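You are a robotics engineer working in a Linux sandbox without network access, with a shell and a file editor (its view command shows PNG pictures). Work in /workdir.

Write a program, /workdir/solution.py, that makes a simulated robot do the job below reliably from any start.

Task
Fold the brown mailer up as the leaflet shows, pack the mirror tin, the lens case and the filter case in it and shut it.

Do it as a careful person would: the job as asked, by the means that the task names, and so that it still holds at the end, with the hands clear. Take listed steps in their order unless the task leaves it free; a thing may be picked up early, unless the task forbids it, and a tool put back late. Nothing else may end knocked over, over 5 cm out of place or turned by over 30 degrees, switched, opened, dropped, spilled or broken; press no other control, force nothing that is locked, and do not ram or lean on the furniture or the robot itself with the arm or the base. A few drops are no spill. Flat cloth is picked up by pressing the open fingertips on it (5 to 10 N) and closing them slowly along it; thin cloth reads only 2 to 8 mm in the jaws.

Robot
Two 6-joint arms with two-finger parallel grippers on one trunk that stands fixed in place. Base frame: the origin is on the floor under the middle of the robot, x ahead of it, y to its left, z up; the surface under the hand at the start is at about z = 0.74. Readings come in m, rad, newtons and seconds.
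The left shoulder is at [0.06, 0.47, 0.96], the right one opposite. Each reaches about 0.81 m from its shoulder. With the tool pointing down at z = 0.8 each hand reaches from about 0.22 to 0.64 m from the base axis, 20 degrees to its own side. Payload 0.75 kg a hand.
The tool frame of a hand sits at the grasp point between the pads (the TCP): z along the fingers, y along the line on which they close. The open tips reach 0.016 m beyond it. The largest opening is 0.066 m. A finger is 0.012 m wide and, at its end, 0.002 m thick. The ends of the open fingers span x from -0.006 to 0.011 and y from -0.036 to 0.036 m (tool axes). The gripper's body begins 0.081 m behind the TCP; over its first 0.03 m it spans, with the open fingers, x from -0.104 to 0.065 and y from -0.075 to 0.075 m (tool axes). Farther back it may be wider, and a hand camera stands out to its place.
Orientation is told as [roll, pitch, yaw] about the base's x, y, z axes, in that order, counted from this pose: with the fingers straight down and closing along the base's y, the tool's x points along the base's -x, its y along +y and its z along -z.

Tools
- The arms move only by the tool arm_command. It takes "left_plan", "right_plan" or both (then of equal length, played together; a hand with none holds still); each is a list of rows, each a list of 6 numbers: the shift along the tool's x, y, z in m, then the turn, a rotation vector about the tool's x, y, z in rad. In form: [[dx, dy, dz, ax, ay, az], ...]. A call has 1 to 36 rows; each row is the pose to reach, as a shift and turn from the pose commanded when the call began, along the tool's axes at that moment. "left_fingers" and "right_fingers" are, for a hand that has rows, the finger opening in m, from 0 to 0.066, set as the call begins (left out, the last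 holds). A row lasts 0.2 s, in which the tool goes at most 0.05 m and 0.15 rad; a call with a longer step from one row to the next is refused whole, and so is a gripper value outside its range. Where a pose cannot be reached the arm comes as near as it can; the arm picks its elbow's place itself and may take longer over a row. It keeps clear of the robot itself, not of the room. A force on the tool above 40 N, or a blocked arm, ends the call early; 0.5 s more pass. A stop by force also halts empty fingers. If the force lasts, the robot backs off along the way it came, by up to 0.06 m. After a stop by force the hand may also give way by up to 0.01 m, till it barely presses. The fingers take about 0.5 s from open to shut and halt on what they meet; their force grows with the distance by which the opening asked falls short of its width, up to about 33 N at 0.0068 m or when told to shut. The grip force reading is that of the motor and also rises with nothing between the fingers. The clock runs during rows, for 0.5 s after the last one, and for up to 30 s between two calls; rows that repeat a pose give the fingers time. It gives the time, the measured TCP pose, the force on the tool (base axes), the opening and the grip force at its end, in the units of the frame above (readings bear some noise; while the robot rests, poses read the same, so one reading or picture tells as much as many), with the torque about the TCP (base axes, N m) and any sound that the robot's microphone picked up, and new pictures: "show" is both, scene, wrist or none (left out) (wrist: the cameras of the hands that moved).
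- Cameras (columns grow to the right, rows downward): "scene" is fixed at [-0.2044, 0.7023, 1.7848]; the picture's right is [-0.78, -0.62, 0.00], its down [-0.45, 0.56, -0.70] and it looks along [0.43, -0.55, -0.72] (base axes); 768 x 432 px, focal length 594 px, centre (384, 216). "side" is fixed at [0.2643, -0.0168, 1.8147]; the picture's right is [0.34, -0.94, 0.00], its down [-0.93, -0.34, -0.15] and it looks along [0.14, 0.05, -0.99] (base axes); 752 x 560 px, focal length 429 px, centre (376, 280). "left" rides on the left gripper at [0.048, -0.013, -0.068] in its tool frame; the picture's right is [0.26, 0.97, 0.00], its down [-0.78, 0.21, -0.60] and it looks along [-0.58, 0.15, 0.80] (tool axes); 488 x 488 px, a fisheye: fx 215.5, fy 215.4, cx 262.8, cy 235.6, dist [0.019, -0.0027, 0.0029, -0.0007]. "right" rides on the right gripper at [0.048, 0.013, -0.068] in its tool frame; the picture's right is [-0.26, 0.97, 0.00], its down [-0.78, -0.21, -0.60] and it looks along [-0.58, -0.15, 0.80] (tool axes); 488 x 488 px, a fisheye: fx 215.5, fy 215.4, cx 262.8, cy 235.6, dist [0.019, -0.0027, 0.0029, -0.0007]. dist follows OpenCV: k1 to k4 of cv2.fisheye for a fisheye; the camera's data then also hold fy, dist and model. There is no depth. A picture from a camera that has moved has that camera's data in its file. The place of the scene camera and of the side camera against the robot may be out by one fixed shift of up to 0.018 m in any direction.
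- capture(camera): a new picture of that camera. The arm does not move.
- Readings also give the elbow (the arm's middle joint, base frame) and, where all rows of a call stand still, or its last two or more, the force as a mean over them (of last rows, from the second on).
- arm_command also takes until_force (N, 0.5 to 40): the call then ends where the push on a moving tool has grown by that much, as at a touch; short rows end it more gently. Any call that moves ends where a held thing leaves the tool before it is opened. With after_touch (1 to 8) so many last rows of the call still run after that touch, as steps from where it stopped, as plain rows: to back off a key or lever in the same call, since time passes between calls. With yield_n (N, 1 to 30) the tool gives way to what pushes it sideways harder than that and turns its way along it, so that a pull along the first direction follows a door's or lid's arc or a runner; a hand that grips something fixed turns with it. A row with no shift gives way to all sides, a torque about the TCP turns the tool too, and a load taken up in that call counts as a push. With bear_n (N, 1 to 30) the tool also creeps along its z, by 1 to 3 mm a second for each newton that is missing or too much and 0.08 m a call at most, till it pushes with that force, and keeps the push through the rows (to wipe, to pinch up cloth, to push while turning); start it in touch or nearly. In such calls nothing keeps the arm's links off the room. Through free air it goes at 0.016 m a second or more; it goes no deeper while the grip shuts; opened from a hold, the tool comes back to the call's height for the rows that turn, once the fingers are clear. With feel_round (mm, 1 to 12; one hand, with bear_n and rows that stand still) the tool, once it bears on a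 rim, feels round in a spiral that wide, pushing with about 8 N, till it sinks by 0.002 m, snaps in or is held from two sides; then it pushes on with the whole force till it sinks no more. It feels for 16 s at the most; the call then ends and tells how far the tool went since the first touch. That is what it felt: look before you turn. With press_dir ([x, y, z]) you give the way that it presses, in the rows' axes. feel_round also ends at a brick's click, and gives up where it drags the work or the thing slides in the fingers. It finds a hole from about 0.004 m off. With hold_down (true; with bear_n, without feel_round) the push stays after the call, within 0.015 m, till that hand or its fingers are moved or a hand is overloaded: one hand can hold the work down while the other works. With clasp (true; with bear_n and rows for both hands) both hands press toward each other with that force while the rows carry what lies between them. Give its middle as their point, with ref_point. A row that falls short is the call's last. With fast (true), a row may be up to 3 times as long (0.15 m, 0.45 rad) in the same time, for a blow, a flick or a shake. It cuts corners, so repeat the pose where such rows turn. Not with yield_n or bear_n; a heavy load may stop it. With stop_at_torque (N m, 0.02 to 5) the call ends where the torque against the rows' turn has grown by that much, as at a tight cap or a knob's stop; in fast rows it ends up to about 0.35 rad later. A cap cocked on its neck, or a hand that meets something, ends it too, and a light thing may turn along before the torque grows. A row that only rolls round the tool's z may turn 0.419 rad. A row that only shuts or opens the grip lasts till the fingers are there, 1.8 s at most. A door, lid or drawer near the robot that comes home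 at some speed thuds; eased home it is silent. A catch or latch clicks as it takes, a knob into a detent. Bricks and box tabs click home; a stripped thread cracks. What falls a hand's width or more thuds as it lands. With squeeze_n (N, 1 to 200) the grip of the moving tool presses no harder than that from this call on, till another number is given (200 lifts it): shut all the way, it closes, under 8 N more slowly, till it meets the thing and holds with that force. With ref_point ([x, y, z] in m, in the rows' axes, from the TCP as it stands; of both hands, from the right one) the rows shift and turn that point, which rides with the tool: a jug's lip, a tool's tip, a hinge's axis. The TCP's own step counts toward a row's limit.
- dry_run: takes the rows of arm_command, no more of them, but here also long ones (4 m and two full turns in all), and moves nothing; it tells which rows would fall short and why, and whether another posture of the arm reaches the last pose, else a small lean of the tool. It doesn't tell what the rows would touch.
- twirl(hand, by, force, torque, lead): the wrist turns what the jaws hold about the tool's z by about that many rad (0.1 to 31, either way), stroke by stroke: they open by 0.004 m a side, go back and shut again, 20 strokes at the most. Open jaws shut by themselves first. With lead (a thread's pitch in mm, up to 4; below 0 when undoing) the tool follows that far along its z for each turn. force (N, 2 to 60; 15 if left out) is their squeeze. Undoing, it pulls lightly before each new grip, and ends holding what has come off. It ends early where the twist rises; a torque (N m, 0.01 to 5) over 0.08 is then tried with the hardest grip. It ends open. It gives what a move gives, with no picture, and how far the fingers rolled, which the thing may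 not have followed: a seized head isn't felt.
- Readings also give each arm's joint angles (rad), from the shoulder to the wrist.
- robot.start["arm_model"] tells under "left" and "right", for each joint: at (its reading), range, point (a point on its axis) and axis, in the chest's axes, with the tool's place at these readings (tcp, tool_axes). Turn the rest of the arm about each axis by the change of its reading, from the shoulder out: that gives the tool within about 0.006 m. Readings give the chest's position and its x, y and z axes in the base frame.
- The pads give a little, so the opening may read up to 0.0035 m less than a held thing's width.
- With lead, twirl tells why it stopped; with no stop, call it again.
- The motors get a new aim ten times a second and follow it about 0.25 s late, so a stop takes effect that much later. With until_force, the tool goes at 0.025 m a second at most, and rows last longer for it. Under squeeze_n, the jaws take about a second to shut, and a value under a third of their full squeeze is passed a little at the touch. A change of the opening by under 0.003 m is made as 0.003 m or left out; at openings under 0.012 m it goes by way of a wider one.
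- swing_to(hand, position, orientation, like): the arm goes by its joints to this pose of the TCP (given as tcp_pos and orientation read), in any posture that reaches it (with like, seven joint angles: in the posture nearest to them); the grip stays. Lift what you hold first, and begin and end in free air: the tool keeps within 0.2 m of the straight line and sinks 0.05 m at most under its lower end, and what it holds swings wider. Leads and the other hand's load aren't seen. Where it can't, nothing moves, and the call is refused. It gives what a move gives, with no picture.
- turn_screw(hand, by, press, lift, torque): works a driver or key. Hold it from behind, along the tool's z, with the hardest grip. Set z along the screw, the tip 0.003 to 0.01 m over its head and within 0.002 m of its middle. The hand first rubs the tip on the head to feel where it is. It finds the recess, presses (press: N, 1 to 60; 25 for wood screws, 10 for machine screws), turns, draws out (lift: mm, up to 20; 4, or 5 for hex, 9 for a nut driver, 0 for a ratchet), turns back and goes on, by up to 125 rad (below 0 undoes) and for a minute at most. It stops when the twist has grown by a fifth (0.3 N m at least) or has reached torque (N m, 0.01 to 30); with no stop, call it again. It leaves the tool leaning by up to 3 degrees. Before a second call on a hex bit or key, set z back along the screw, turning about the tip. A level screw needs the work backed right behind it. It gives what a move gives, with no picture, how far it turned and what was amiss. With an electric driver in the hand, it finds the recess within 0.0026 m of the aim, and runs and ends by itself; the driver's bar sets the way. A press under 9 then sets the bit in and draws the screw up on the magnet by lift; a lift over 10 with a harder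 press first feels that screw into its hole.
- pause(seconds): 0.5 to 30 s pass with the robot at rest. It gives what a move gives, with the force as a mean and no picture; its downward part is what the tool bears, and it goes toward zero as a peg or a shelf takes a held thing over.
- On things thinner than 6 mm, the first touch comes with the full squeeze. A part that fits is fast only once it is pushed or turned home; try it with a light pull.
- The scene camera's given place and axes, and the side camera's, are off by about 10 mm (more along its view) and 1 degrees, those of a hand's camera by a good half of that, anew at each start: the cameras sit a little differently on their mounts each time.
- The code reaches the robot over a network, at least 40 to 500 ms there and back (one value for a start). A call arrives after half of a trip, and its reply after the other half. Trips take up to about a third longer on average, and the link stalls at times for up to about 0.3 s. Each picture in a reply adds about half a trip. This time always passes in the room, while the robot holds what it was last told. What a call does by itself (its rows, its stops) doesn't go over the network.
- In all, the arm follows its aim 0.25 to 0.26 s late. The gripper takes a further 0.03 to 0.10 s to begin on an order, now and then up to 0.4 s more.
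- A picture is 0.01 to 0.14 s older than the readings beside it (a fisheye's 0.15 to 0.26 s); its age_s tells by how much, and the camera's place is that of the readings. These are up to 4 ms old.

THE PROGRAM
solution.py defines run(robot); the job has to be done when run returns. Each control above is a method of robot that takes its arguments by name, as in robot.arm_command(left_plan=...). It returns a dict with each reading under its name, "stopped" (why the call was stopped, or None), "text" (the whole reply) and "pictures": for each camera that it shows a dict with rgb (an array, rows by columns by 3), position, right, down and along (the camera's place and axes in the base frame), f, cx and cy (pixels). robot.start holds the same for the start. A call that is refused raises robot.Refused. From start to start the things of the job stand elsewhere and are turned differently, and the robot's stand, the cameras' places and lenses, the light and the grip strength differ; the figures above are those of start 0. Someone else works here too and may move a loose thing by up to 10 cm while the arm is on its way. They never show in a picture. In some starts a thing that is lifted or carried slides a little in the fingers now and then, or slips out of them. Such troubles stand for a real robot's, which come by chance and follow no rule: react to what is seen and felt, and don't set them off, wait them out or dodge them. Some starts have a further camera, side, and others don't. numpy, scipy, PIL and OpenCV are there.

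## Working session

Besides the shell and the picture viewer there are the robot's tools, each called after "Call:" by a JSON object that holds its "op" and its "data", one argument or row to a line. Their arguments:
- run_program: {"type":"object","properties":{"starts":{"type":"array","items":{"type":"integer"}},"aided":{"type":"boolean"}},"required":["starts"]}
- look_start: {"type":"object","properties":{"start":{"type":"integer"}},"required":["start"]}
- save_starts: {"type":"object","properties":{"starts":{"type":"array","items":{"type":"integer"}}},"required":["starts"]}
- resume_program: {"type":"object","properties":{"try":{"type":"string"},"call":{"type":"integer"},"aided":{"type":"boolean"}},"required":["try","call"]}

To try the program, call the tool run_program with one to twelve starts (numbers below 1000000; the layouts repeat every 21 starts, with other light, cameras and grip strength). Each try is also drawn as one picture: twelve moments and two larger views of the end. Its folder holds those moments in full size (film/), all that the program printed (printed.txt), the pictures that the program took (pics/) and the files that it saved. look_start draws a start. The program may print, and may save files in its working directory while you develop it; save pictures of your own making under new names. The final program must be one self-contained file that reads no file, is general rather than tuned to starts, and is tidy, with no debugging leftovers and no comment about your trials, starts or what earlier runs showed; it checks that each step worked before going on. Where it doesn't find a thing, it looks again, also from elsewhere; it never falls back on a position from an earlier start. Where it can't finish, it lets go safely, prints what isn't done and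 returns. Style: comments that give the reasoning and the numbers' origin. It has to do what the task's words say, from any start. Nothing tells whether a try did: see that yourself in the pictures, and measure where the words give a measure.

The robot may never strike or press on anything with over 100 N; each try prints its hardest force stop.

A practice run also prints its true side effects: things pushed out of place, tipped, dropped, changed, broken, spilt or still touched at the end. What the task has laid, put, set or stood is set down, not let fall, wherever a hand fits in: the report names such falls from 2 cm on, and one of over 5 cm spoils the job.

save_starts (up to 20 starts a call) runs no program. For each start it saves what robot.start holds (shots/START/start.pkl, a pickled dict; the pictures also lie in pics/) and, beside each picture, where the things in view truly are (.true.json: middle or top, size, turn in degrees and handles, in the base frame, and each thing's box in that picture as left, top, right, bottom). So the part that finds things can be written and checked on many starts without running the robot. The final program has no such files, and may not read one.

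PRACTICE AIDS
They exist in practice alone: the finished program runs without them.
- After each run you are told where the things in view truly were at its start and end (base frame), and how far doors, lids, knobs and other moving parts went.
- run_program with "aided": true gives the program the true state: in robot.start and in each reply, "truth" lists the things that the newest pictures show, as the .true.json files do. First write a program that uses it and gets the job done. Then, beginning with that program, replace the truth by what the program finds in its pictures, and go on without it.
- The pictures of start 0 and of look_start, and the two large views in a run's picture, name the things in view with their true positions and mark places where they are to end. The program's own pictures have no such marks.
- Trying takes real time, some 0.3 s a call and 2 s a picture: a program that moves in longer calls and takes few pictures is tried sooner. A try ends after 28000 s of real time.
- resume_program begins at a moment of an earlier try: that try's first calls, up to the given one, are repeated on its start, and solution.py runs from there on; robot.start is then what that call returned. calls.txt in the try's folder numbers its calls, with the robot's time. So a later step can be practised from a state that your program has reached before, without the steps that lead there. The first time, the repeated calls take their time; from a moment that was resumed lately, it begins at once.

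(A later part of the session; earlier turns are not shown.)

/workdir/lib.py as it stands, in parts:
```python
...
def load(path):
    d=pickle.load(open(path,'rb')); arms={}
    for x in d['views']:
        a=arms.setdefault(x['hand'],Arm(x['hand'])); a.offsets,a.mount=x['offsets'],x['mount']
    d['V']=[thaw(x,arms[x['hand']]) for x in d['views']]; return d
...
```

```bash
cd /workdir && diff src_058/g_fold.py src/g_fold.py; cat src/c_model.py; cat x7.py; ls runs | tail -30; ls v | tail
```

```text
9,10d8
< EAR_DONE = 70
< 
149c147
<     return {'front': 90, 'left front ear': -22, 'right front ear': -22}     # the side walls have bent the ears back
---
>     return {'front': 90, 'left front ear': -25, 'right front ear': -25}     # the side walls have bent the ears back
153c151
<     """Folds an ear or a wing: one finger takes it round, then both pinch it flat on its panel.
---
>     """Folds an ear or a wing: one finger takes it round, then both pinch it flat on its panel. Gives the pinch's width.
156,157c154
<     From 110 degrees on the other finger backs the panel, which the flap would else push out of square. Gives the angle
<     at which the flap should rest: a pinch of more than one card's thickness tells that it came along.
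---
>     From 110 degrees on the other finger backs the panel, which the flap would else push out of square.
159,161c156,160
<     F.go(backed(at(start - 14, 54), 60, 20), 54, travel=True)
<     F.go(at(start - 14, 54))
<     F.go([at(angle, 54, 1.5) for angle in (10, 30, 50, 70, 90, 108) if angle > start], step=10)
---
>     p, R, way = at(0, 24, 1.)
>     behind = p - way * (14 - .85 * start), R        # clear of the flap's edge, which moves 0.85 mm for each degree
>     F.go(backed(behind, 60, 20), 24, travel=True)
>     F.go(behind)
>     F.go([at(angle, 54, 1.5) for angle in (10, 30, 50, 70, 90, 108)], 54, step=10)
163,165c162,164
<         F.go(at(angle, opening, 1.5), opening, step=5)
<     F.go(pinch, 2, step=7, hold=9, squeeze_n=15)
<     pinched = F.rig.opening(F.hand) > CARD + 1
---
>         F.go(at(angle, opening, 1.5), opening, step=5, squeeze_n=15)
>     F.go(pinch, 2, step=7, hold=9)
>     width = F.rig.opening(F.hand)
167c166
<     return 94 if pinched else 30
---
>     return width
175c174,180
< def fold_ear(F, side, wall, start):
---
> def holding_base(G):
>     """An ear jams on the side wall if its own wall leans in past square. This holder prevents that as well: the back of
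>     its half open finger stops the front wall, the end of its rail stops the lid."""
>     return holding_flat(G, 22, -13, aim(0, 58), 18, 30, 110)
> 
> 
> def fold_ear(wall, F, G, mailer):
177c182
<     height, R = (35, aim(0, 26)) if side > 0 else (23, aim(5, 46))
---
>     side, height, R, start = (1, 32, aim(0, 26), 0) if wall == 'back' else (-1, 23, aim(5, 46), -27)
183c188
<         lean = rot_x(side * (np.interp(angle, (60, 110), (wall, 85)) - 90))
---
>         lean = rot_x(side * (np.interp(angle, (60, 110), (np.clip(mailer[wall], 70, 86), 85)) - 90))
187,199c192,194
<     return swing_flap(F, at, F.tip(foot + [63, -side * CARD / 2, height], R), start)
< 
< 
< def fold_ears(F, G, mailer):
<     # An ear jams on the side wall if its own wall leans in past square. The holder prevents that: the back of its
<     # half open finger stops the front wall, the end of its rail stops the lid.
<     changes = {}
<     with holding_flat(G, 22, -13, aim(0, 58), 16, 30, 110):
<         for side, wall in ((-1, 'front'), (1, 'back')):
<             ear = f'{F.hand} {wall} ear'
<             if mailer[ear] < EAR_DONE:
<                 changes[ear] = fold_ear(F, side, np.clip(mailer[wall], 70, 86), min(mailer[ear], 0))
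<     return changes
---
>     with holding_base(G):
>         width = swing_flap(F, at, F.tip(foot + [63, -side * CARD / 2, height], R), start)
>     return {f'{F.hand} {wall} ear': 94 if 2 * CARD - .5 < width < 4 * CARD else 30}     # two cards, if it came along
221c216
<     with holding_front(F, -20, mailer['front'], 0):
---
>     with holding_front(F, -35, mailer['front'], 0):
228c223,227
<     """Pinches the back ear, or the finished side wall round it, and bears down, which pulls the back wall square."""
---
>     """Pinches the back ear, or the finished side wall round it, and turns it till the back wall is nearly square.
> 
>     The top strip does not fold over the ear of a wall below 84 degrees, and from 91 on it meets the wall itself.
>     Borne on with more than some 10 N, the ear would turn in the pads.
>     """
231c230
<         return G.tip(A([EAR_CREASE, HALF_WIDTH, CARD / 2]) + lean @ [0, -32, 20], lean @ rot_x(30) @ aim(0, 90, -90), 0,
---
>         return G.tip(A([EAR_CREASE, HALF_WIDTH, CARD / 2]) + lean @ [0, -26, 26], lean @ rot_x(30) @ aim(0, 90, -90), 0,
238c237
<     G.go(at(91, 12), step=4, turn=3.5, hold=1)
---
>     G.go(at(88, 6), step=4, turn=3.5, hold=1)
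240,242c239,241
<     G.go(at(90), hold=1)
<     G.go(at(90), 30, hold=2)
<     G.go([backed(at(90), 70), aside], step=30)
---
>     G.go(at(88), hold=1)
>     G.go(at(88), 30, hold=2)
>     G.go([backed(at(88), 70), aside], step=30)
252,254c251,259
<     """Bends the lid and one wing back a little. A wing that leans in is caught by the side wall as that comes up."""
<     def at(lid, azimuth, inside=CARD / 2, x=64):
<         return F.tip(lid_point(x, lid, 55, inside), rot_x(min(lid, 0) / 2) @ aim(azimuth, 18), -OPEN / 2)
---
>     """Grips a wing, and twists the lid and then the wing back a little: a wing that leans in catches on the side wall.
> 
>     A push would bend the back wall rather than the lid, and spin the mailer.
>     """
>     def at(lid, wing=0., wall=mailer['back']):
>         upright = rot_x(wall - 90 + lid)
>         flap = upright @ rot_z(-wing)
>         return F.tip(wall_point(1, 0, 180 - wall, WALL, 0) + upright @ [WING_CREASE, 0, 55] + flap @ [14, 0, 0],
>                      flap @ aim(3, 14))
257,263c262,271
<     clear = 12 + WING * cs(np.clip(mailer[F.hand + ' wing'], 0, 60))[1]
<     with holding_ear(G, mailer['back']):
<         F.go(at(lid, 0, clear, 165), OPEN, travel=True)
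<         F.go(at(lid, 0, clear))
<         F.go([at(lid, 15), at(lid / 2 - 14, 15), at(-28, 15)], step=8, hold=5)
<         F.go([at(-8, 5, 14), at(-8, 0, 25, 165)], step=15)
<     return {'lid': -4, 'back': 84, F.hand + ' wing': 0}
---
>     with holding_base(G):
>         F.go(backed(at(lid), 70), OPEN, travel=True)
>         F.go(at(lid))
>         F.go(at(lid), 0, hold=5, squeeze_n=200)
>         if lid > 0:
>             F.go(at(-36, 0, mailer['back'] + 5), step=8, turn=4, hold=5)
>         F.go([at(-5), at(-5, -17)], step=8, turn=5, hold=5)
>         F.go(at(-5))
>         F.go([at(-5)] * 3 + [backed(at(-5), 70)], 44)
>     return {'lid': -4, F.hand + ' wing': 0}
302c310,312
<     outer, top, inner = (mailer[f'{F.hand} {strip}'] for strip in STRIPS)
---
>     def on_outer(angle):
>         x, z = A([HALF_LENGTH, CARD / 2]) + 50 * A(cs(angle)) + 2 * A(cs(angle - 90))
>         return F.tip([x, -12, z], aim(4, max(angle - 30, 27), 90), -15)
304,307c314,322
<     def at(outer, least_top, least_inner, *arguments):
<         return on_inner(F, outer, max(top - 4, least_top), max(inner - 4, least_inner), *arguments)
< 
<     # The ear of a back wall that leans out stands too high for the top strip to fold over it.
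---
>     outer, top, inner = (mailer[f'{F.hand} {strip}'] for strip in STRIPS)
>     if top + inner < 60:
>         # The push is close to the narrow top strip, so that this is folded too and not only the inner wall.
>         opening, first = 40, on_inner(F, min(outer - 10, 45), 3, 15, 17, 40, 40)
>         rising = [on_inner(F, angle, 5, 20, 17, slope, 40, 1.5) for angle, slope in ((45, 43), (60, 53), (75, 68), (91, 80))]
>         rolling = (35, 28, 85), (60, 34, 88), (85, 42, 90)
>     else:       # once it has been rolled, the inner wall lies too flat to stand the outer one up by
>         opening, first = 30, on_outer(outer - 14)
>         rising, rolling = [on_outer(angle) for angle in (60, 75, 91)], [(85, 42, 90)]
309,310c324
<         first = at(min(outer - 10, 45), 3, 15, 17, 40, 40)
<         F.go(backed(first, 50, 30), 40, travel=True)
---
>         F.go(backed(first, 50, 30 if top + inner < 60 else 0), opening, travel=True)
312,314c326,327
<         # The push is close to the narrow top strip, so that this is folded too and not only the inner wall.
<         F.go([at(angle, 5, 20, 17, slope, 40, 1.5) for angle, slope in ((45, 43), (60, 53), (75, 68), (91, 80))], step=8)
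<         F.go([at(91, *angles, 18, slope, 40, 2, 2) for *angles, slope in ((35, 28, 85), (60, 34, 88), (85, 42, 90))], step=5)
---
>         F.go(rising, step=8)
>         F.go([on_inner(F, 91, *angles, 18, slope, opening, 2, 2) for *angles, slope in rolling], step=5)
354c367
<     G.go([at(x, 76), at(x, 65.5), at(x, 65.5, 20)], step=12, hold=1)
---
>     G.go([at(x, 76), at(x, 65.5), at(x, 65.5, 23)], step=12, hold=1)
386,387c399,400
<         angle = swing_flap(F, at, F.tip(lid_point(55, lid, 48, CARD / 2), R), min(mailer[F.hand + ' wing'], 0) - 6)
<     return {F.hand + ' wing': angle}
---
>         swing_flap(F, at, F.tip(lid_point(55, lid, 48, CARD / 2), R), min(mailer[F.hand + ' wing'], 0) - 6)
>     return {F.hand + ' wing': 94}
391,392c404
<     """A push would only tip the lid, whose crease is as soft. So the flap is gripped from the side and twisted."""
<     lid, start = lid_angle(mailer), mailer['tuck']
---
>     """A push would only tip the lid, whose crease is as soft. So the flap is gripped from the side and twisted.
394c406,408
<     def at(angle, x=62):
---
>     A lid that leans forward, as after it has sprung open, is first bent back by the same grip.
>     """
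>     def at(lid, angle, x=62):
396a411
>     lid, start = lid_angle(mailer), mailer['tuck']
398,405c413,429
<         F.go(at(start, 160), 40, travel=True)
<         F.go(at(start))
<         F.go(at(start), 0, hold=4, squeeze_n=200)
<         F.go([at(angle) for angle in np.linspace(start, 108, 11)], hold=10)
<         F.go([at(angle) for angle in (90, 75, 62, 54)])
<         F.go(at(54), 24, hold=2)
<         F.go(at(54, 160))
<     return dict(tuck=50)
---
>         F.go(at(lid, start, 160), 40, travel=True)
>         F.go(at(lid, start))
>         F.go(at(lid, start), 0, hold=4, squeeze_n=200)
>         if lid > 12:
>             F.go([at(angle, start) for angle in np.linspace(lid, -36, 10)], hold=10)
>             F.go([at(angle, start) for angle in (-24, -12, 0)])
>             lid = 0
>         F.go([at(lid, angle) for angle in np.linspace(start, 108, 11)], hold=10)
>         F.go([at(lid, angle) for angle in (90, 75, 62, 54)])
>         F.go(at(lid, 54), 24, hold=2)
>         F.go(at(lid, 54, 160))
>     return dict(lid=lid + 90 - mailer['back'], tuck=50)
> 
> 
> def tucked(mailer):
>     """The flap's tip reaches the front wall's top with the lid at 60 degrees; outside it would spring to 50."""
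>     return lid_angle(mailer) > 62 and mailer['tuck'] > 80
409c433,435
<     """The front finger brings the lid down by its flap. With the rear one on the lid, the jaws then curl the flap in."""
---
>     """The front fingertip steers both creases by the flap till this is inside. The rear one presses the lid home."""
>     x, opening = -30, 58        # toward the holder, so that the mailer does not spin
> 
412,413c438,441
<         R = rot_x(np.interp(lid, (0, 45), (20, 0))) @ aim(0, 66)        # the upright lid's far side is out of reach
<         return F.tip(tuck_point(-15, lid, tuck, 32, -gap), R, 27, force * A([0, -c, -n]) + drag * A([0, -n, c]))
---
>         # The upright lid's far side is in reach of a flatter hand only. Later the camera has to clear the ridge, and
>         # the hand tips to keep the rear finger just off the lid.
>         R = rot_x(max(lid - 52, 0)) @ aim(np.interp(lid, (30, 60), (4, 0)), np.interp(lid, (0, 30), (40, 66)))
>         return F.tip(tuck_point(x, lid, tuck, 31, -gap), R, opening / 2, force * A([0, -c, -n]) + drag * A([0, -n, c]))
415c443
<     def on_lid(lid, tilt, opening, force):
---
>     def on_lid(lid, s, tilt, force):
417c445
<         return F.tip(lid_point(-15, lid, 56, -3), rot_x(tilt) @ aim(0, 66), -opening / 2, force * A([0, -c, -n]))
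---
>         return F.tip(lid_point(x, lid, s, -3), rot_x(tilt) @ aim(0, 66), -opening / 2, force * A([0, -c, -n]))
420,430c448,449
<     if lid < 62:
<         with pressing_side(G, 88.5):
<             F.go([aside, on_flap(lid, tuck - 39, gap=12)], 54, travel=True)
<             path = [(0, 68, 1.5, 0), (3, 84, 3, 0), (14, 88, 3, .5), (25, 90, 3, .5), (35, 92, 3, .8), (45, 95, 3.5, .8)]
<             F.go([on_flap(lid, min(tuck, 90))] + [on_flap(max(least, lid), angle, *push)
<                                                   for least, angle, *push in path if angle > tuck], step=8)
<             # The flap's tip reaches the front wall's top with the lid at 60 degrees. From 105 degrees on it passes
<             # inside, at 121 it jams on the wings; jaws of 43 mm hold it between these.
<             F.go(on_lid(max(lid, 46), max(lid - 45, 1), 43, 2.5), 43, hold=3)
<             F.go([on_lid(angle, angle - 45, 43, 2.5) for angle in (52, 57, 62, 67) if angle > lid], step=6, turn=4)
<             F.go(on_lid(69, 10, 60, 3), 60, hold=2)
---
>     if tucked(mailer):
>         F.go([aside, backed(on_lid(lid, 60, 0, 0), 0, 30)], opening, travel=True)
432,434c451,461
<         F.go([aside, backed(on_lid(lid, 0, 60, 0), 0, 30)], 60, travel=True)
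<     F.go([on_lid(angle, 0, 60, force) for angle, force in ((76, 4), (82, 4), (88, 5), (92, 10))], step=6, hold=8)
<     F.go([on_lid(90, 0, 60, 0), F.tip([25, -40, 130], aim(0, 66))])
---
>         with pressing_side(G, 88.5):
>             F.go([aside, on_flap(lid, tuck - 24, gap=14)], opening, travel=True)
>             # The lid is let run ahead of the flap at first, or the fingertip would slide toward the crease.
>             F.go([on_flap(lid + (44 - lid) * u + 8 * np.sin(np.pi * u), tuck + (92 - tuck) * u, 4 * min(3 * u, 1), u)
>                   for u in np.linspace(0, 1, 7)], step=8)
>             # From 105 degrees on the flap passes inside the front wall; at 121 the wings stop it.
>             F.go([on_flap(47, 104, 5.5, 1.5), on_flap(51, 115, 7, 2)], step=5, hold=2)
>             F.go([on_flap(angle, 115, 7, 2.5) for angle in (57, 63, 69)], step=6, turn=4, hold=1)
>             F.go([on_lid(70, 43, 13, 5), on_lid(72, 52, 8, 5), on_lid(76, 58, 4, 5)], step=5, turn=3)
>     F.go([on_lid(82, 60, 2, 5), on_lid(88, 60, 0, 5), on_lid(92, 60, 0, 10)], step=6, hold=8)
>     F.go([on_lid(90, 60, 0, 0), backed(on_lid(90, 60, 0, 0), 0, 70), F.tip([120, -20, 150], aim(0, 60))])
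# -------------------------------------------------------------------------------------------------------- the mailer

# Sizes measured on pictures of the flat blank. Its frame: the middle of the base, x to the right, y toward the lid.
CARD = 3.
HALF_LENGTH, HALF_WIDTH = 93.4, 51.5        # of the base, to its creases
WALL, OUTER, TOP, INNER = 57.7, 57.9, 7.1, 54.6     # front and back wall; the three strips of a rolled side wall
LID, TUCK, WING = 99.9, 50.6, 48.4
EAR_CREASE, WING_CREASE = 90., 82.2


def both_halves(half):
    return half + [(-x, y) for x, y in reversed(half)]


def make_panels():
    """name: (parent, a point on its crease, the way across that crease, outline), parents first."""
    ear = [(90, 54.5), (135, 54.5), (136.8, 57), (136.8, 91.3), (111, 104.5), (90, 109.2)]
    panels = {
        'base': (None, (0, 0), (0, 0), both_halves([(93.4, -51.5), (93.4, 51.5)])),
        'front': ('base', (0, -51.5), (0, -1), both_halves([(90, -109.2), (90, -51.5)])),
        'back': ('base', (0, 51.5), (0, 1), both_halves([(90, 51.5), (90, 109.2)])),
        'lid': ('back', (0, 109.2), (0, 1), both_halves([(82.2, 109.2), (82.2, 209.1)])),
        'tuck': ('lid', (0, 209.1), (0, 1),
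                 both_halves([(77, 209.1), (77, 240), (74.4, 249.7), (67.5, 256.6), (58, 259.7)]))}
    for hand in HANDS:
        m = MIRROR[hand]
        for name, parent, crease, outline in (
                ('front ear', 'front', 90, [(x, -y) for x, y in reversed(ear)]),
                ('back ear', 'back', 90, ear),
                ('wing', 'lid', 82.2, [(82.2, 110.5), (95, 114), (110, 126), (123.3, 142.5), (130.2, 160),
                                       (130.6, 170), (130, 184.3), (82.2, 201.8)]),
                ('outer', 'base', 93.4, [(93.4, -52.4), (151.3, -52.4), (151.3, 52.4), (93.4, 52.4)]),
                ('top', hand + ' outer', 151.3, [(151.3, -48.4), (158.4, -48.4), (158.4, 48.4), (151.3, 48.4)]),
                ('inner', hand + ' top', 158.4, [(158.4, -48.4), (213, -45.2), (213, 45.2), (158.4, 48.4)])):
            panels[f'{hand} {name}'] = parent, (m * crease, 0), (m, 0), [(m * x, y) for x, y in outline][::int(m)]
    return panels


PANELS = make_panels()
HINGES, PLACE = list(PANELS)[1:], ('x', 'y', 'yaw')


def flat_mailer(x, y, yaw):
    """A mailer's state: its place on the table and the angle of each crease."""
    return dict({name: 0. for name in HINGES}, x=x, y=y, yaw=yaw)


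# The angles at which a side wall's three strips come to rest: half way up, sprung open after rolling, and locked.
STRIPS = 'outer', 'top', 'inner'
HALF_UP, SPRUNG, LOCKED = (41, 10, 8), (50, 32, 72), (90, 90, 90, 90, 90)


def side_wall(hand, angles):
    """A locked wall holds its two ears square as well."""
    return {f'{hand} {name}': angle for name, angle in zip((*STRIPS, 'front ear', 'back ear'), angles)}


def on_table(place, point):
    return A([place['x'], place['y']]) + rot_z(place['yaw'])[:2, :2] @ point


def in_frame(place, points):
    return (points - [place['x'], place['y']]) @ rot_z(place['yaw'])[:2, :2]


def placed(state):
    """For each panel the turn and the shift that take its points (z = 0 in mid card) to the base frame."""
    frames = {'base': (rot_z(state['yaw']), A([state['x'], state['y'], TABLE + CARD / 2]))}
    for name in HINGES:
        parent, crease, across, _ = PANELS[name]
        R, point = rot(A([across[1], -across[0], 0]) * np.radians(state[name])), A([*crease, 0.])
        R0, t0 = frames[parent]
        frames[name] = R0 @ R, R0 @ (point - R @ point) + t0
    return A([R for R, _ in frames.values()]), A([t for _, t in frames.values()])


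def make_slabs(step=4.):
    """Each panel as the half spaces that bound it, and points along the rims of both its faces."""
    planes, rims = [], []
    for index, (_, _, _, outline) in enumerate(PANELS.values()):
        corners = A(outline, float)
        bounds = [(0, 0, 1, CARD / 2), (0, 0, -1, CARD / 2)]
        for a, b in zip(corners, np.roll(corners, -1, 0)):
            length, along = np.linalg.norm(b - a), unit(b - a)
            out = A([along[1], -along[0]])
            bounds.append((*out, 0, out @ a))
            count = max(1, int((length - 3) / step))
            for x, y in a + np.outer(1.5 + (np.arange(count) + .5) / count * (length - 3), along):
                if (abs(x) < 12 and y < -100) or (abs(x) > 210 and abs(y) < 11):
                    continue        # the thumb notch and the locking tabs are left out
                rims += [(index, x, y, z, *along, 0, *out, 0) for z in (CARD / 2, -CARD / 2)]
        planes.append(bounds + bounds[:1] * (12 - len(bounds)))
    rims = A(rims)
    return A(planes), rims[:, 0].astype(int), rims[:, 1:4], rims[:, 4:7], rims[:, 7:10]


PLANES, RIM_PANEL, RIM_POINT, RIM_ALONG, RIM_OUT = make_slabs()


def cast(frames, eye, rays):
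    """How far along each ray it first meets the card; infinite if it does not."""
    normals = np.einsum('pij,pkj->pki', frames[0], PLANES[..., :3])
    room = PLANES[..., 3] - np.einsum('pki,pi->pk', normals, eye - frames[1])
    rate = normals @ rays.T + 1e-12
    reach = room[..., None] / rate
    enter, leave = np.where(rate < 0, reach, 0).max(1), np.where(rate > 0, reach, np.inf).min(1)
    return np.where(enter < leave, enter, np.inf).min(0)


def make_loop(outline, count=24):
    """An outline with points between its corners, so that it can follow a lens's bend."""
    corners, steps = A(outline + outline[:1], float), np.arange(count) * len(outline) / count
    return np.column_stack([np.interp(steps, np.arange(len(corners)), values) for values in corners.T] + [0 * steps])


LOOPS = A([make_loop(outline) for _, _, _, outline in PANELS.values()])


def footprint(state, to_pixel, shape):
    """The mailer's panels filled in a picture."""
    R, t = placed(state)
    mask = np.zeros(shape, np.uint8)
    for loop in np.round(to_pixel(LOOPS @ R.transpose(0, 2, 1) + t[:, None]) * 16).astype(np.int32):
        cv2.fillPoly(mask, [loop], 1, shift=4)
    return mask
exec(open('lib.py').read())
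for run in sys.argv[1:]:
    L=pickle.load(open(f'runs/{run}/trace.pkl','rb')); S=[e for e in L if e['where'].startswith('shut_lid')]
    if not S: continue
    n0=S[0]['n']; f=[p for p in sorted(glob.glob(f'runs/{run}/look_*.pkl')) if int(p[-7:-4])<n0][-1]; d=pickle.load(open(f,'rb')); off={k:d['fit'][k]-d['truth'][k] for k in PLACE}
    print(run)
    for e in S[0:6]:
        h=[h for h in HANDS if e[h]['moved']][0]; x=e[h]; t=e['truth']; m=dict(t,**{k:t[k]+off[k] for k in PLACE}); F=Side(None,h,m); p,R=forward(h,x['q']+x['off'])
        tip=lambda o:F.axes.T@(p+R@[3.6,o*MIRROR[h],16]-F.origin)
        lid=lid_angle(t); B=tip(x['w']/2); Aa=tip(-x['w']/2); c,n=cs(lid+t['tuck']); v=B-lid_point(0,lid,LID); r=-v[1]*n+v[2]*c; g=v[1]*-c+v[2]*-n
        c,n=cs(lid); u=Aa-lid_point(0,lid,0); s=-u[1]*n+u[2]*c; g2=-u[1]*c-u[2]*n
        print('  ',e['n'],'lid %.0f tuck %.0f | front r %.0f gap %.0f | rear s %.0f gap %.0f | tilt %.0f w %.0f'%(lid,t['tuck'],r,-g,s,-g2,np.degrees(np.arctan2((Aa-B)[2],(Aa-B)[1])),x['w']),'box %.0f %.0f %.0f'%tuple(t[k]-d['truth'][k] for k in PLACE),'lag',(F.axes.T@(p-x['goal'][0])).round().tolist())
058_start10
058_start12
058_start13
058_start14
058_start16
058_start17
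058_start8
058_start9
059_start1
059_start12
059_start13
059_start16
059_start17
059_start18
059_start19
059_start20
059_start4
059_start6
059_start7
059_start8
060_start21
060_start25
060_start27
060_start28
060_start29
060_start33
060_start34
060_start37
060_start38
060_start39
f_t5_6.png
f_t5_7.png
f_t5_8.png
f_t5_9.png
mask_left.npy
mask_right.npy
out.png
scene.png
side0.png
side1.png
```

```bash
cd /workdir; cat lib.py; cat tr.py; python3 - <<'E'
import pickle,glob
for f in sorted(glob.glob('runs/0[56]*_start*/trace.pkl'))[-32:]:
    L=pickle.load(open(f,'rb')); S=[e for e in L if e['where'].startswith('shut_lid')]
    if S: print(f.split('/')[1],[(e['n'],round(e['truth']['lid']),round(e['truth']['tuck']))+(tuple(e['heard'])) for e in S[:7]])
E
```

```text
import sys,os,pickle,json,glob,time
for _f in sorted(glob.glob('/workdir/src/[a-y]_*.py')): exec(open(_f).read())
from PIL import Image
np.set_printoptions(precision=2, suppress=True, linewidth=200)
def start_views(s):
    d=pickle.load(open(f'shots/{s}/start.pkl','rb')); return [View(Arm(h),d) for h in HANDS]
def start_truth(s):
    T={}
    for f in glob.glob(f'shots/{s}/pics/*.true.json'):
        for t in json.load(open(f))['things']: T[t['name']]=t
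    return T
def tile(ims,cols,name,sc=1):
    ims=[np.dstack([i]*3) if i.ndim==2 else i for i in ims]; ims=[cv2.resize(np.clip(i,0,255).astype(np.uint8),None,fx=sc,fy=sc,interpolation=cv2.INTER_AREA if sc<1 else cv2.INTER_CUBIC) for i in ims]
    h=max(i.shape[0] for i in ims);w=max(i.shape[1] for i in ims); W=np.zeros((h*((len(ims)+cols-1)//cols),w*cols,3),np.uint8)
    for k,i in enumerate(ims): W[k//cols*h:k//cols*h+i.shape[0],k%cols*w:k%cols*w+i.shape[1]]=i
    Image.fromarray(W).save(f'v/{name}.png')
def fake_view(hand,pose):
    v=start_views(16)[HANDS.index(hand)]; v.q=inverse(hand,*pose[:2]); v.locate(); return v
def finger_mask(hand):
    f=f'v/mask_{hand}.npy'
    if not os.path.exists(f): np.save(f,np.mean([start_views(s)[HANDS.index(hand)].maps[...,2]<DARK for s in range(20)],0))
    return np.load(f)
def draw(v,state,im,pose=None,col=(0,255,0),sc=1):
    pose=pose or v.pose; fr=placed(state); P=rim_points(fr,slice(None)); d=np.linalg.norm(P-pose[0],axis=1); vis=cast(fr,pose[0],unit(P-pose[0]))>d-2
    for u in v.project(P[vis],pose): cv2.circle(im,tuple(np.round((u+.5)*sc*16-8).astype(int)),6,col,-1,cv2.LINE_AA,4)
    return im
def folded(n,x=390,y=0):
    s=flat_mailer(x,y,-90)
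    if n>=1: s['back']=85
    if n>=2: s['front']=85
    for h in HANDS:
        if n>=3: s[h+' front ear']=s[h+' back ear']=89
        if n>=4: s[h+' outer']=s[h+' top']=s[h+' inner']=s['back']=s['front']=90
        if n>=5: s[h+' wing']=93; s['tuck']=50
    if n>=6: s['lid']=s['tuck']=90
    return s
exec(open('/workdir/src/z_dev.py').read())
def load(path):
    d=pickle.load(open(path,'rb')); arms={}
    for x in d['views']:
        a=arms.setdefault(x['hand'],Arm(x['hand'])); a.offsets,a.mount=x['offsets'],x['mount']
    d['V']=[thaw(x,arms[x['hand']]) for x in d['views']]; return d
def plan_image(V,step=3,h=0):
    p=Plan(V,step,h); L=A([sample(v.rgb,v.project(p.points)) for v in V]); return ((L*p.weights[...,None]).sum(0)/(p.weights.sum(0)[...,None]+1e-12))[::-1,::-1],p
exec(open('lib.py').read())
run,a,b=sys.argv[1],int(sys.argv[2]),int(sys.argv[3]); L=pickle.load(open(f'runs/{run}/trace.pkl','rb')); keys=sys.argv[4].split(',') if len(sys.argv)>4 else None
for e in L:
    if a<=e['n']<=b:
        t=e['truth']; out='%d %s '%(e['n'],e['where'])
        for h in HANDS:
            d=e[h]
            if d['moved'] and d['goal'] is not None:
                S=Side(None,h,t or spot(390,0)); p,R=forward(h,d['q']+d['off'])
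                out+='%s lag%s F%s w%.0f q5:%.0f '%(h[0],(S.axes.T@(p-d['goal'][0])).round().astype(int).tolist(),(S.axes.T@d['F']).round().astype(int).tolist(),d['w'],np.degrees(d['q'][4]))
        if t: out+='| %.0f %.0f %.0f '%(t['x'],t['y'],t['yaw'])+' '.join('%s%.0f'%(SHORT[n],t[n]) for n in HINGES if (SHORT[n] in keys if keys else abs(t[n])>1.5))
        print(out.replace(', ',','),e['stopped'] or '',*e['heard'])
057_start7 [(577, 2, 50), (578, 45, 88), (579, 48, 108), (580, 67, 109), (581, 65, 104), (583, 82, 96), (584, 82, 97)]
058_start10 [(523, 2, 49), (524, 48, 91), (525, 50, 109), (526, 70, 108), (527, 68, 104), (529, 92, 88), (530, 92, 88)]
058_start12 [(549, 3, 50), (550, 51, 91), (551, 55, 105), (552, 72, 88), (553, 71, 62), (555, 87, 38), (556, 50, 49)]
058_start13 [(511, 0, 52), (512, 52, 87), (513, 56, 91), (514, 74, 86), (515, 70, 62), (517, 87, 39), (518, 49, 48)]
058_start14 [(660, 1, 50), (661, 50, 95), (662, 55, 108), (663, 75, 102), (664, 70, 102), (666, 92, 88), (667, 92, 88)]
058_start16 [(534, 1, 51), (535, 52, 91), (536, 57, 91), (537, 73, 88), (538, 72, 60), (540, 87, 37), (541, 50, 47)]
058_start9 [(472, 1, 50), (473, 48, 92), (474, 49, 110), (475, 69, 107), (476, 67, 104), (478, 92, 88), (479, 92, 88)]
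059_start1 [(662, 2, 52), (663, 36, 98), (664, 42, 102), (665, 45, 109), (666, 61, 116), (667, 42, 98), (669, 85, 52)]
059_start19 [(527, -8, 48), (528, 40, 97), (529, 45, 95), (530, 49, 102), (531, 49, 102), (532, 63, 109), (533, 46, 96)]
059_start20 [(517, -4, 50), (518, 40, 98), (519, 49, 94), (520, 49, 94), (521, 53, 98), (522, 53, 97), (523, 60, 105)]
060_start21 [(518, 2, 48), (519, 46, 92), (520, 54, 119), (521, 44, 121), (522, 34, 117), (524, 32, 122), (525, 15, 95)]
060_start25 [(497, -7, 51), (498, 46, 92), (499, 55, 118), (500, 33, 111), (501, 25, 110), (504, 23, 126), (505, 18, 117)]
060_start27 [(522, 2, 45), (523, 34, 100), (524, 35, 122), (525, 34, 123), (526, 30, 105), (527, 23, 101), (530, 21, 124)]
060_start28 [(509, -6, 44), (510, 41, 94), (511, 44, 118), (512, 36, 115), (513, 32, 114), (515, 31, 121), (516, 14, 94)]
060_start29 [(507, -5, 51), (508, 47, 94), (509, 50, 122), (510, 39, 118), (511, 35, 118), (513, 31, 124), (514, 18, 111)]
060_start33 [(547, 2, 48), (548, 42, 99), (549, 40, 124), (550, 36, 119), (551, 34, 120), (553, 32, 122), (554, 14, 98)]
060_start34 [(521, -9, 49), (522, 48, 93), (523, 58, 115), (524, 61, 122), (525, 74, 102), (527, 91, 88), (528, 91, 88)]
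060_start37 [(545, 2, 50), (546, 47, 91), (547, 51, 118), (548, 39, 122), (549, 41, 125), (551, 63, 124), (552, 42, 89)]
060_start38 [(512, -6, 49), (513, 36, 96), (514, 39, 119), (515, 36, 114), (516, 34, 114), (518, 31, 120), (519, 13, 102)]
060_start39 [(523, 2, 50), (524, 44, 95), (525, 50, 120), (526, 38, 116), (527, 32, 114), (529, 30, 121), (530, 15, 79)]
```

```bash
cd /workdir && python3 x7.py 057_start7 058_start9 058_start10 058_start12 058_start13 058_start14 058_start16 059_start1 059_start19 059_start20; ls runs/060_start2[1578]/state_* runs/060_start3*/state_* | awk -F/ '{print $2,$3}' | sed 's/state_//;s/.pkl//' | awk '$2>440{a[$1]=a[$1]" "$2} END{for(k in a)print k,a[k]}' | sort; ls runs/060_start21 | grep -v pkl; ls start0 start0/*
```

```text
057_start7
   577 lid 2 tuck 50 | front r 16 gap 29 | rear s 130 gap 60 | tilt -0 w 54 box 0 0 0 lag [2.0, 0.0, -2.0]
   578 lid 46 tuck 88 | front r 28 gap 3 | rear s 65 gap 9 | tilt 0 w 54 box 0 0 0 lag [1.0, -1.0, 3.0]
   579 lid 48 tuck 108 | front r 28 gap 3 | rear s 61 gap 2 | tilt 1 w 44 box 0 0 0 lag [-1.0, -5.0, 2.0]
   580 lid 68 tuck 109 | front r 27 gap 2 | rear s 61 gap 4 | tilt 22 w 44 box 0 0 0 lag [-2.0, -4.0, 3.0]
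   581 lid 66 tuck 104 | front r 30 gap 11 | rear s 54 gap 3 | tilt 11 w 60 box 0 0 0 lag [-0.0, 3.0, 2.0]
   583 lid 84 tuck 96 | front r 2 gap 15 | rear s 55 gap 3 | tilt 0 w 60 box -2 -1 0 lag [-1.0, -1.0, 6.0]
058_start9
   472 lid 0 tuck 50 | front r 18 gap 29 | rear s 152 gap 56 | tilt 20 w 54 box 0 0 0 lag [-1.0, -1.0, 0.0]
   473 lid 49 tuck 92 | front r 25 gap 3 | rear s 61 gap 10 | tilt -0 w 54 box 0 0 0 lag [0.0, -0.0, 0.0]
   474 lid 50 tuck 110 | front r 26 gap 2 | rear s 60 gap 4 | tilt 1 w 44 box 1 0 0 lag [-2.0, -5.0, 1.0]
   475 lid 70 tuck 107 | front r 27 gap 2 | rear s 62 gap 3 | tilt 21 w 44 box 1 0 0 lag [-2.0, -6.0, -0.0]
   476 lid 68 tuck 104 | front r 28 gap 14 | rear s 56 gap 2 | tilt 10 w 60 box 1 0 0 lag [-1.0, 1.0, 0.0]
   478 lid 93 tuck 88 | front r -6 gap 15 | rear s 56 gap 4 | tilt 0 w 59 box -2 2 0 lag [1.0, -1.0, 0.0]
058_start10
   523 lid 1 tuck 49 | front r 17 gap 28 | rear s 149 gap 56 | tilt 19 w 54 box 0 0 0 lag [1.0, -2.0, -2.0]
   524 lid 50 tuck 91 | front r 25 gap 2 | rear s 60 gap 10 | tilt -0 w 54 box 0 0 0 lag [1.0, 0.0, -2.0]
   525 lid 51 tuck 109 | front r 25 gap 2 | rear s 61 gap 3 | tilt 1 w 42 box 3 -1 -1 lag [-1.0, -4.0, 1.0]
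   526 lid 71 tuck 108 | front r 25 gap 0 | rear s 60 gap 4 | tilt 22 w 42 box 3 -1 -1 lag [-1.0, -2.0, -1.0]
   527 lid 69 tuck 104 | front r 26 gap 14 | rear s 56 gap 3 | tilt 11 w 60 box 3 -1 -1 lag [0.0, 2.0, -0.0]
   529 lid 93 tuck 88 | front r -6 gap 14 | rear s 55 gap 4 | tilt 0 w 59 box -2 -1 -2 lag [0.0, -1.0, 0.0]
058_start12
   549 lid 3 tuck 50 | front r 16 gap 28 | rear s 146 gap 57 | tilt 19 w 54 box 0 0 0 lag [1.0, -1.0, -2.0]
   550 lid 52 tuck 91 | front r 22 gap 5 | rear s 62 gap 12 | tilt -0 w 54 box 0 0 0 lag [-1.0, -2.0, -1.0]
   551 lid 55 tuck 105 | front r 20 gap 3 | rear s 62 gap 5 | tilt 1 w 44 box 4 -2 -2 lag [-2.0, -7.0, -1.0]
   552 lid 72 tuck 88 | front r 21 gap 4 | rear s 71 gap 7 | tilt 22 w 44 box 12 -6 -6 lag [-5.0, -5.0, 4.0]
   553 lid 72 tuck 62 | front r 32 gap 6 | rear s 67 gap 3 | tilt 10 w 60 box 12 -6 -6 lag [-1.0, -1.0, 0.0]
   555 lid 88 tuck 38 | front r 19 gap 17 | rear s 67 gap 4 | tilt 0 w 59 box 10 -6 -6 lag [-1.0, -1.0, 5.0]
058_start13
   511 lid 0 tuck 52 | front r 17 gap 28 | rear s 151 gap 55 | tilt 20 w 54 box 0 0 0 lag [0.0, -1.0, -1.0]
   512 lid 53 tuck 87 | front r 18 gap 4 | rear s 61 gap 15 | tilt -0 w 55 box 0 0 0 lag [0.0, -1.0, 0.0]
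   513 lid 56 tuck 91 | front r 20 gap 3 | rear s 67 gap 5 | tilt 0 w 44 box 11 -7 -5 lag [-3.0, -5.0, 0.0]
   514 lid 74 tuck 86 | front r 22 gap 3 | rear s 70 gap 4 | tilt 21 w 43 box 11 -7 -5 lag [-3.0, -5.0, -1.0]
   515 lid 72 tuck 62 | front r 32 gap 4 | rear s 66 gap 2 | tilt 10 w 61 box 11 -7 -5 lag [-0.0, -0.0, -0.0]
   517 lid 88 tuck 39 | front r 19 gap 16 | rear s 65 gap 3 | tilt 0 w 60 box 10 -6 -6 lag [1.0, 0.0, 4.0]
058_start14
   660 lid 1 tuck 50 | front r 17 gap 27 | rear s 149 gap 55 | tilt 20 w 54 box 0 0 0 lag [2.0, -3.0, -2.0]
   661 lid 51 tuck 95 | front r 23 gap 5 | rear s 59 gap 11 | tilt -1 w 55 box 0 0 0 lag [1.0, -0.0, -2.0]
   662 lid 55 tuck 108 | front r 22 gap 3 | rear s 61 gap 3 | tilt 0 w 44 box 5 -1 -3 lag [-1.0, -5.0, -3.0]
   663 lid 74 tuck 102 | front r 24 gap 3 | rear s 64 gap 2 | tilt 21 w 43 box 5 -1 -3 lag [-1.0, -6.0, -5.0]
   664 lid 71 tuck 102 | front r 24 gap 16 | rear s 58 gap 2 | tilt 10 w 60 box 5 -1 -3 lag [1.0, 1.0, -1.0]
   666 lid 93 tuck 88 | front r -5 gap 18 | rear s 58 gap 3 | tilt -0 w 60 box 3 -1 -3 lag [2.0, 0.0, -1.0]
058_start16
   534 lid 1 tuck 51 | front r 18 gap 27 | rear s 150 gap 54 | tilt 19 w 54 box 0 0 0 lag [2.0, -3.0, -1.0]
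   535 lid 54 tuck 91 | front r 20 gap 4 | rear s 60 gap 11 | tilt -1 w 54 box 0 0 0 lag [-0.0, -2.0, -3.0]
   536 lid 57 tuck 91 | front r 21 gap 2 | rear s 65 gap 3 | tilt 0 w 44 box 11 -6 -5 lag [-2.0, -5.0, -3.0]
   537 lid 73 tuck 88 | front r 22 gap 3 | rear s 69 gap 5 | tilt 21 w 44 box 11 -6 -5 lag [-3.0, -4.0, 1.0]
   538 lid 73 tuck 60 | front r 32 gap 4 | rear s 66 gap 2 | tilt 10 w 60 box 11 -6 -5 lag [-1.0, -2.0, -2.0]
   540 lid 88 tuck 37 | front r 20 gap 14 | rear s 66 gap 2 | tilt 0 w 59 box 9 -5 -6 lag [1.0, -1.0, 3.0]
059_start1
   662 lid 2 tuck 52 | front r 33 gap 26 | rear s 138 gap 47 | tilt -0 w 58 box 0 0 0 lag [-1.0, -2.0, -2.0]
   663 lid 38 tuck 98 | front r 44 gap 4 | rear s 62 gap 1 | tilt 0 w 58 box 0 0 0 lag [1.0, 3.0, 3.0]
   664 lid 44 tuck 102 | front r 39 gap 3 | rear s 56 gap 1 | tilt -0 w 56 box 0 0 0 lag [-1.0, -0.0, 1.0]
   665 lid 46 tuck 109 | front r 37 gap 4 | rear s 59 gap 1 | tilt 5 w 50 box 0 0 0 lag [-4.0, -5.0, 1.0]
   666 lid 62 tuck 116 | front r 39 gap 4 | rear s 59 gap 2 | tilt 27 w 47 box 0 0 0 lag [-2.0, -2.0, 5.0]
   667 lid 43 tuck 98 | front r 58 gap -5 | rear s 54 gap 1 | tilt 13 w 66 box 0 0 0 lag [-2.0, 12.0, 16.0]
059_start19
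   527 lid -8 tuck 48 | front r 31 gap 25 | rear s 148 gap 51 | tilt -0 w 58 box -1 0 0 lag [2.0, -2.0, -3.0]
   528 lid 41 tuck 97 | front r 40 gap 2 | rear s 59 gap 3 | tilt -0 w 58 box -1 0 0 lag [0.0, 2.0, -0.0]
   529 lid 46 tuck 95 | front r 34 gap 2 | rear s 60 gap 4 | tilt -0 w 55 box -1 0 0 lag [-3.0, -4.0, 4.0]
   530 lid 50 tuck 102 | front r 30 gap 1 | rear s 60 gap 5 | tilt 4 w 49 box -1 0 0 lag [-4.0, -7.0, 2.0]
   531 lid 50 tuck 102 | front r 31 gap 2 | rear s 61 gap 4 | tilt 5 w 49 box 0 0 0 lag [-4.0, -7.0, 1.0]
   532 lid 64 tuck 109 | front r 35 gap 2 | rear s 61 gap 5 | tilt 27 w 49 box 0 0 0 lag [-5.0, -3.0, 7.0]
059_start20
   517 lid -4 tuck 50 | front r 33 gap 27 | rear s 146 gap 50 | tilt -0 w 58 box 0 0 0 lag [2.0, -0.0, -1.0]
   518 lid 41 tuck 98 | front r 40 gap 4 | rear s 61 gap 3 | tilt 0 w 57 box 0 1 0 lag [-0.0, 3.0, 2.0]
   519 lid 50 tuck 94 | front r 31 gap 2 | rear s 57 gap 3 | tilt -1 w 55 box 0 1 0 lag [-3.0, -4.0, -2.0]
   520 lid 51 tuck 94 | front r 31 gap 3 | rear s 58 gap 4 | tilt -0 w 55 box 0 1 0 lag [-3.0, -5.0, -1.0]
   521 lid 53 tuck 98 | front r 24 gap 2 | rear s 62 gap 8 | tilt 5 w 49 box 0 1 0 lag [-5.0, -8.0, 3.0]
   522 lid 53 tuck 97 | front r 24 gap 2 | rear s 62 gap 8 | tilt 4 w 49 box 0 1 0 lag [-5.0, -8.0, 3.0]
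060_start21  446 448 466 484 502 515 533 556 566 576
060_start25  443 445 463 481 494 514 529 538 553 571 578 597 607 620
060_start27  450 452 470 488 506 519 538 557 572 591 598 610 632 656 665 679 692 707
060_start28  455 457 475 493 506 524 539 558 577 584 597 615 628 635 648 661 674
060_start33  449 451 458 460 475 477 495 513 531 544 564 579 597 615 622 643 659 675 691 707 717 734 750 766 782 798 814
060_start34  449 451 467 469 487 505 518 531
060_start37  447 449 456 458 473 475 493 511 529 542 560 575 594 613 620 638 651 664 671 684 697 710
060_start38  441 443 458 460 478 496 509 527 546 561 579 586 599 620 634 643 650 669 680 693 706 728 739
060_start39  441 443 461 479 489 507 520 538 553 571 589 596 609 629 642 655 662 675 688 701
calls.txt
film
film.png
log.txt
pics
printed.txt
solution.py
start0:
pics

start0/pics:
000_left.json
000_left.png
000_right.json
000_right.png
000_scene.json
000_scene.png
000_side.json
000_side.png
```

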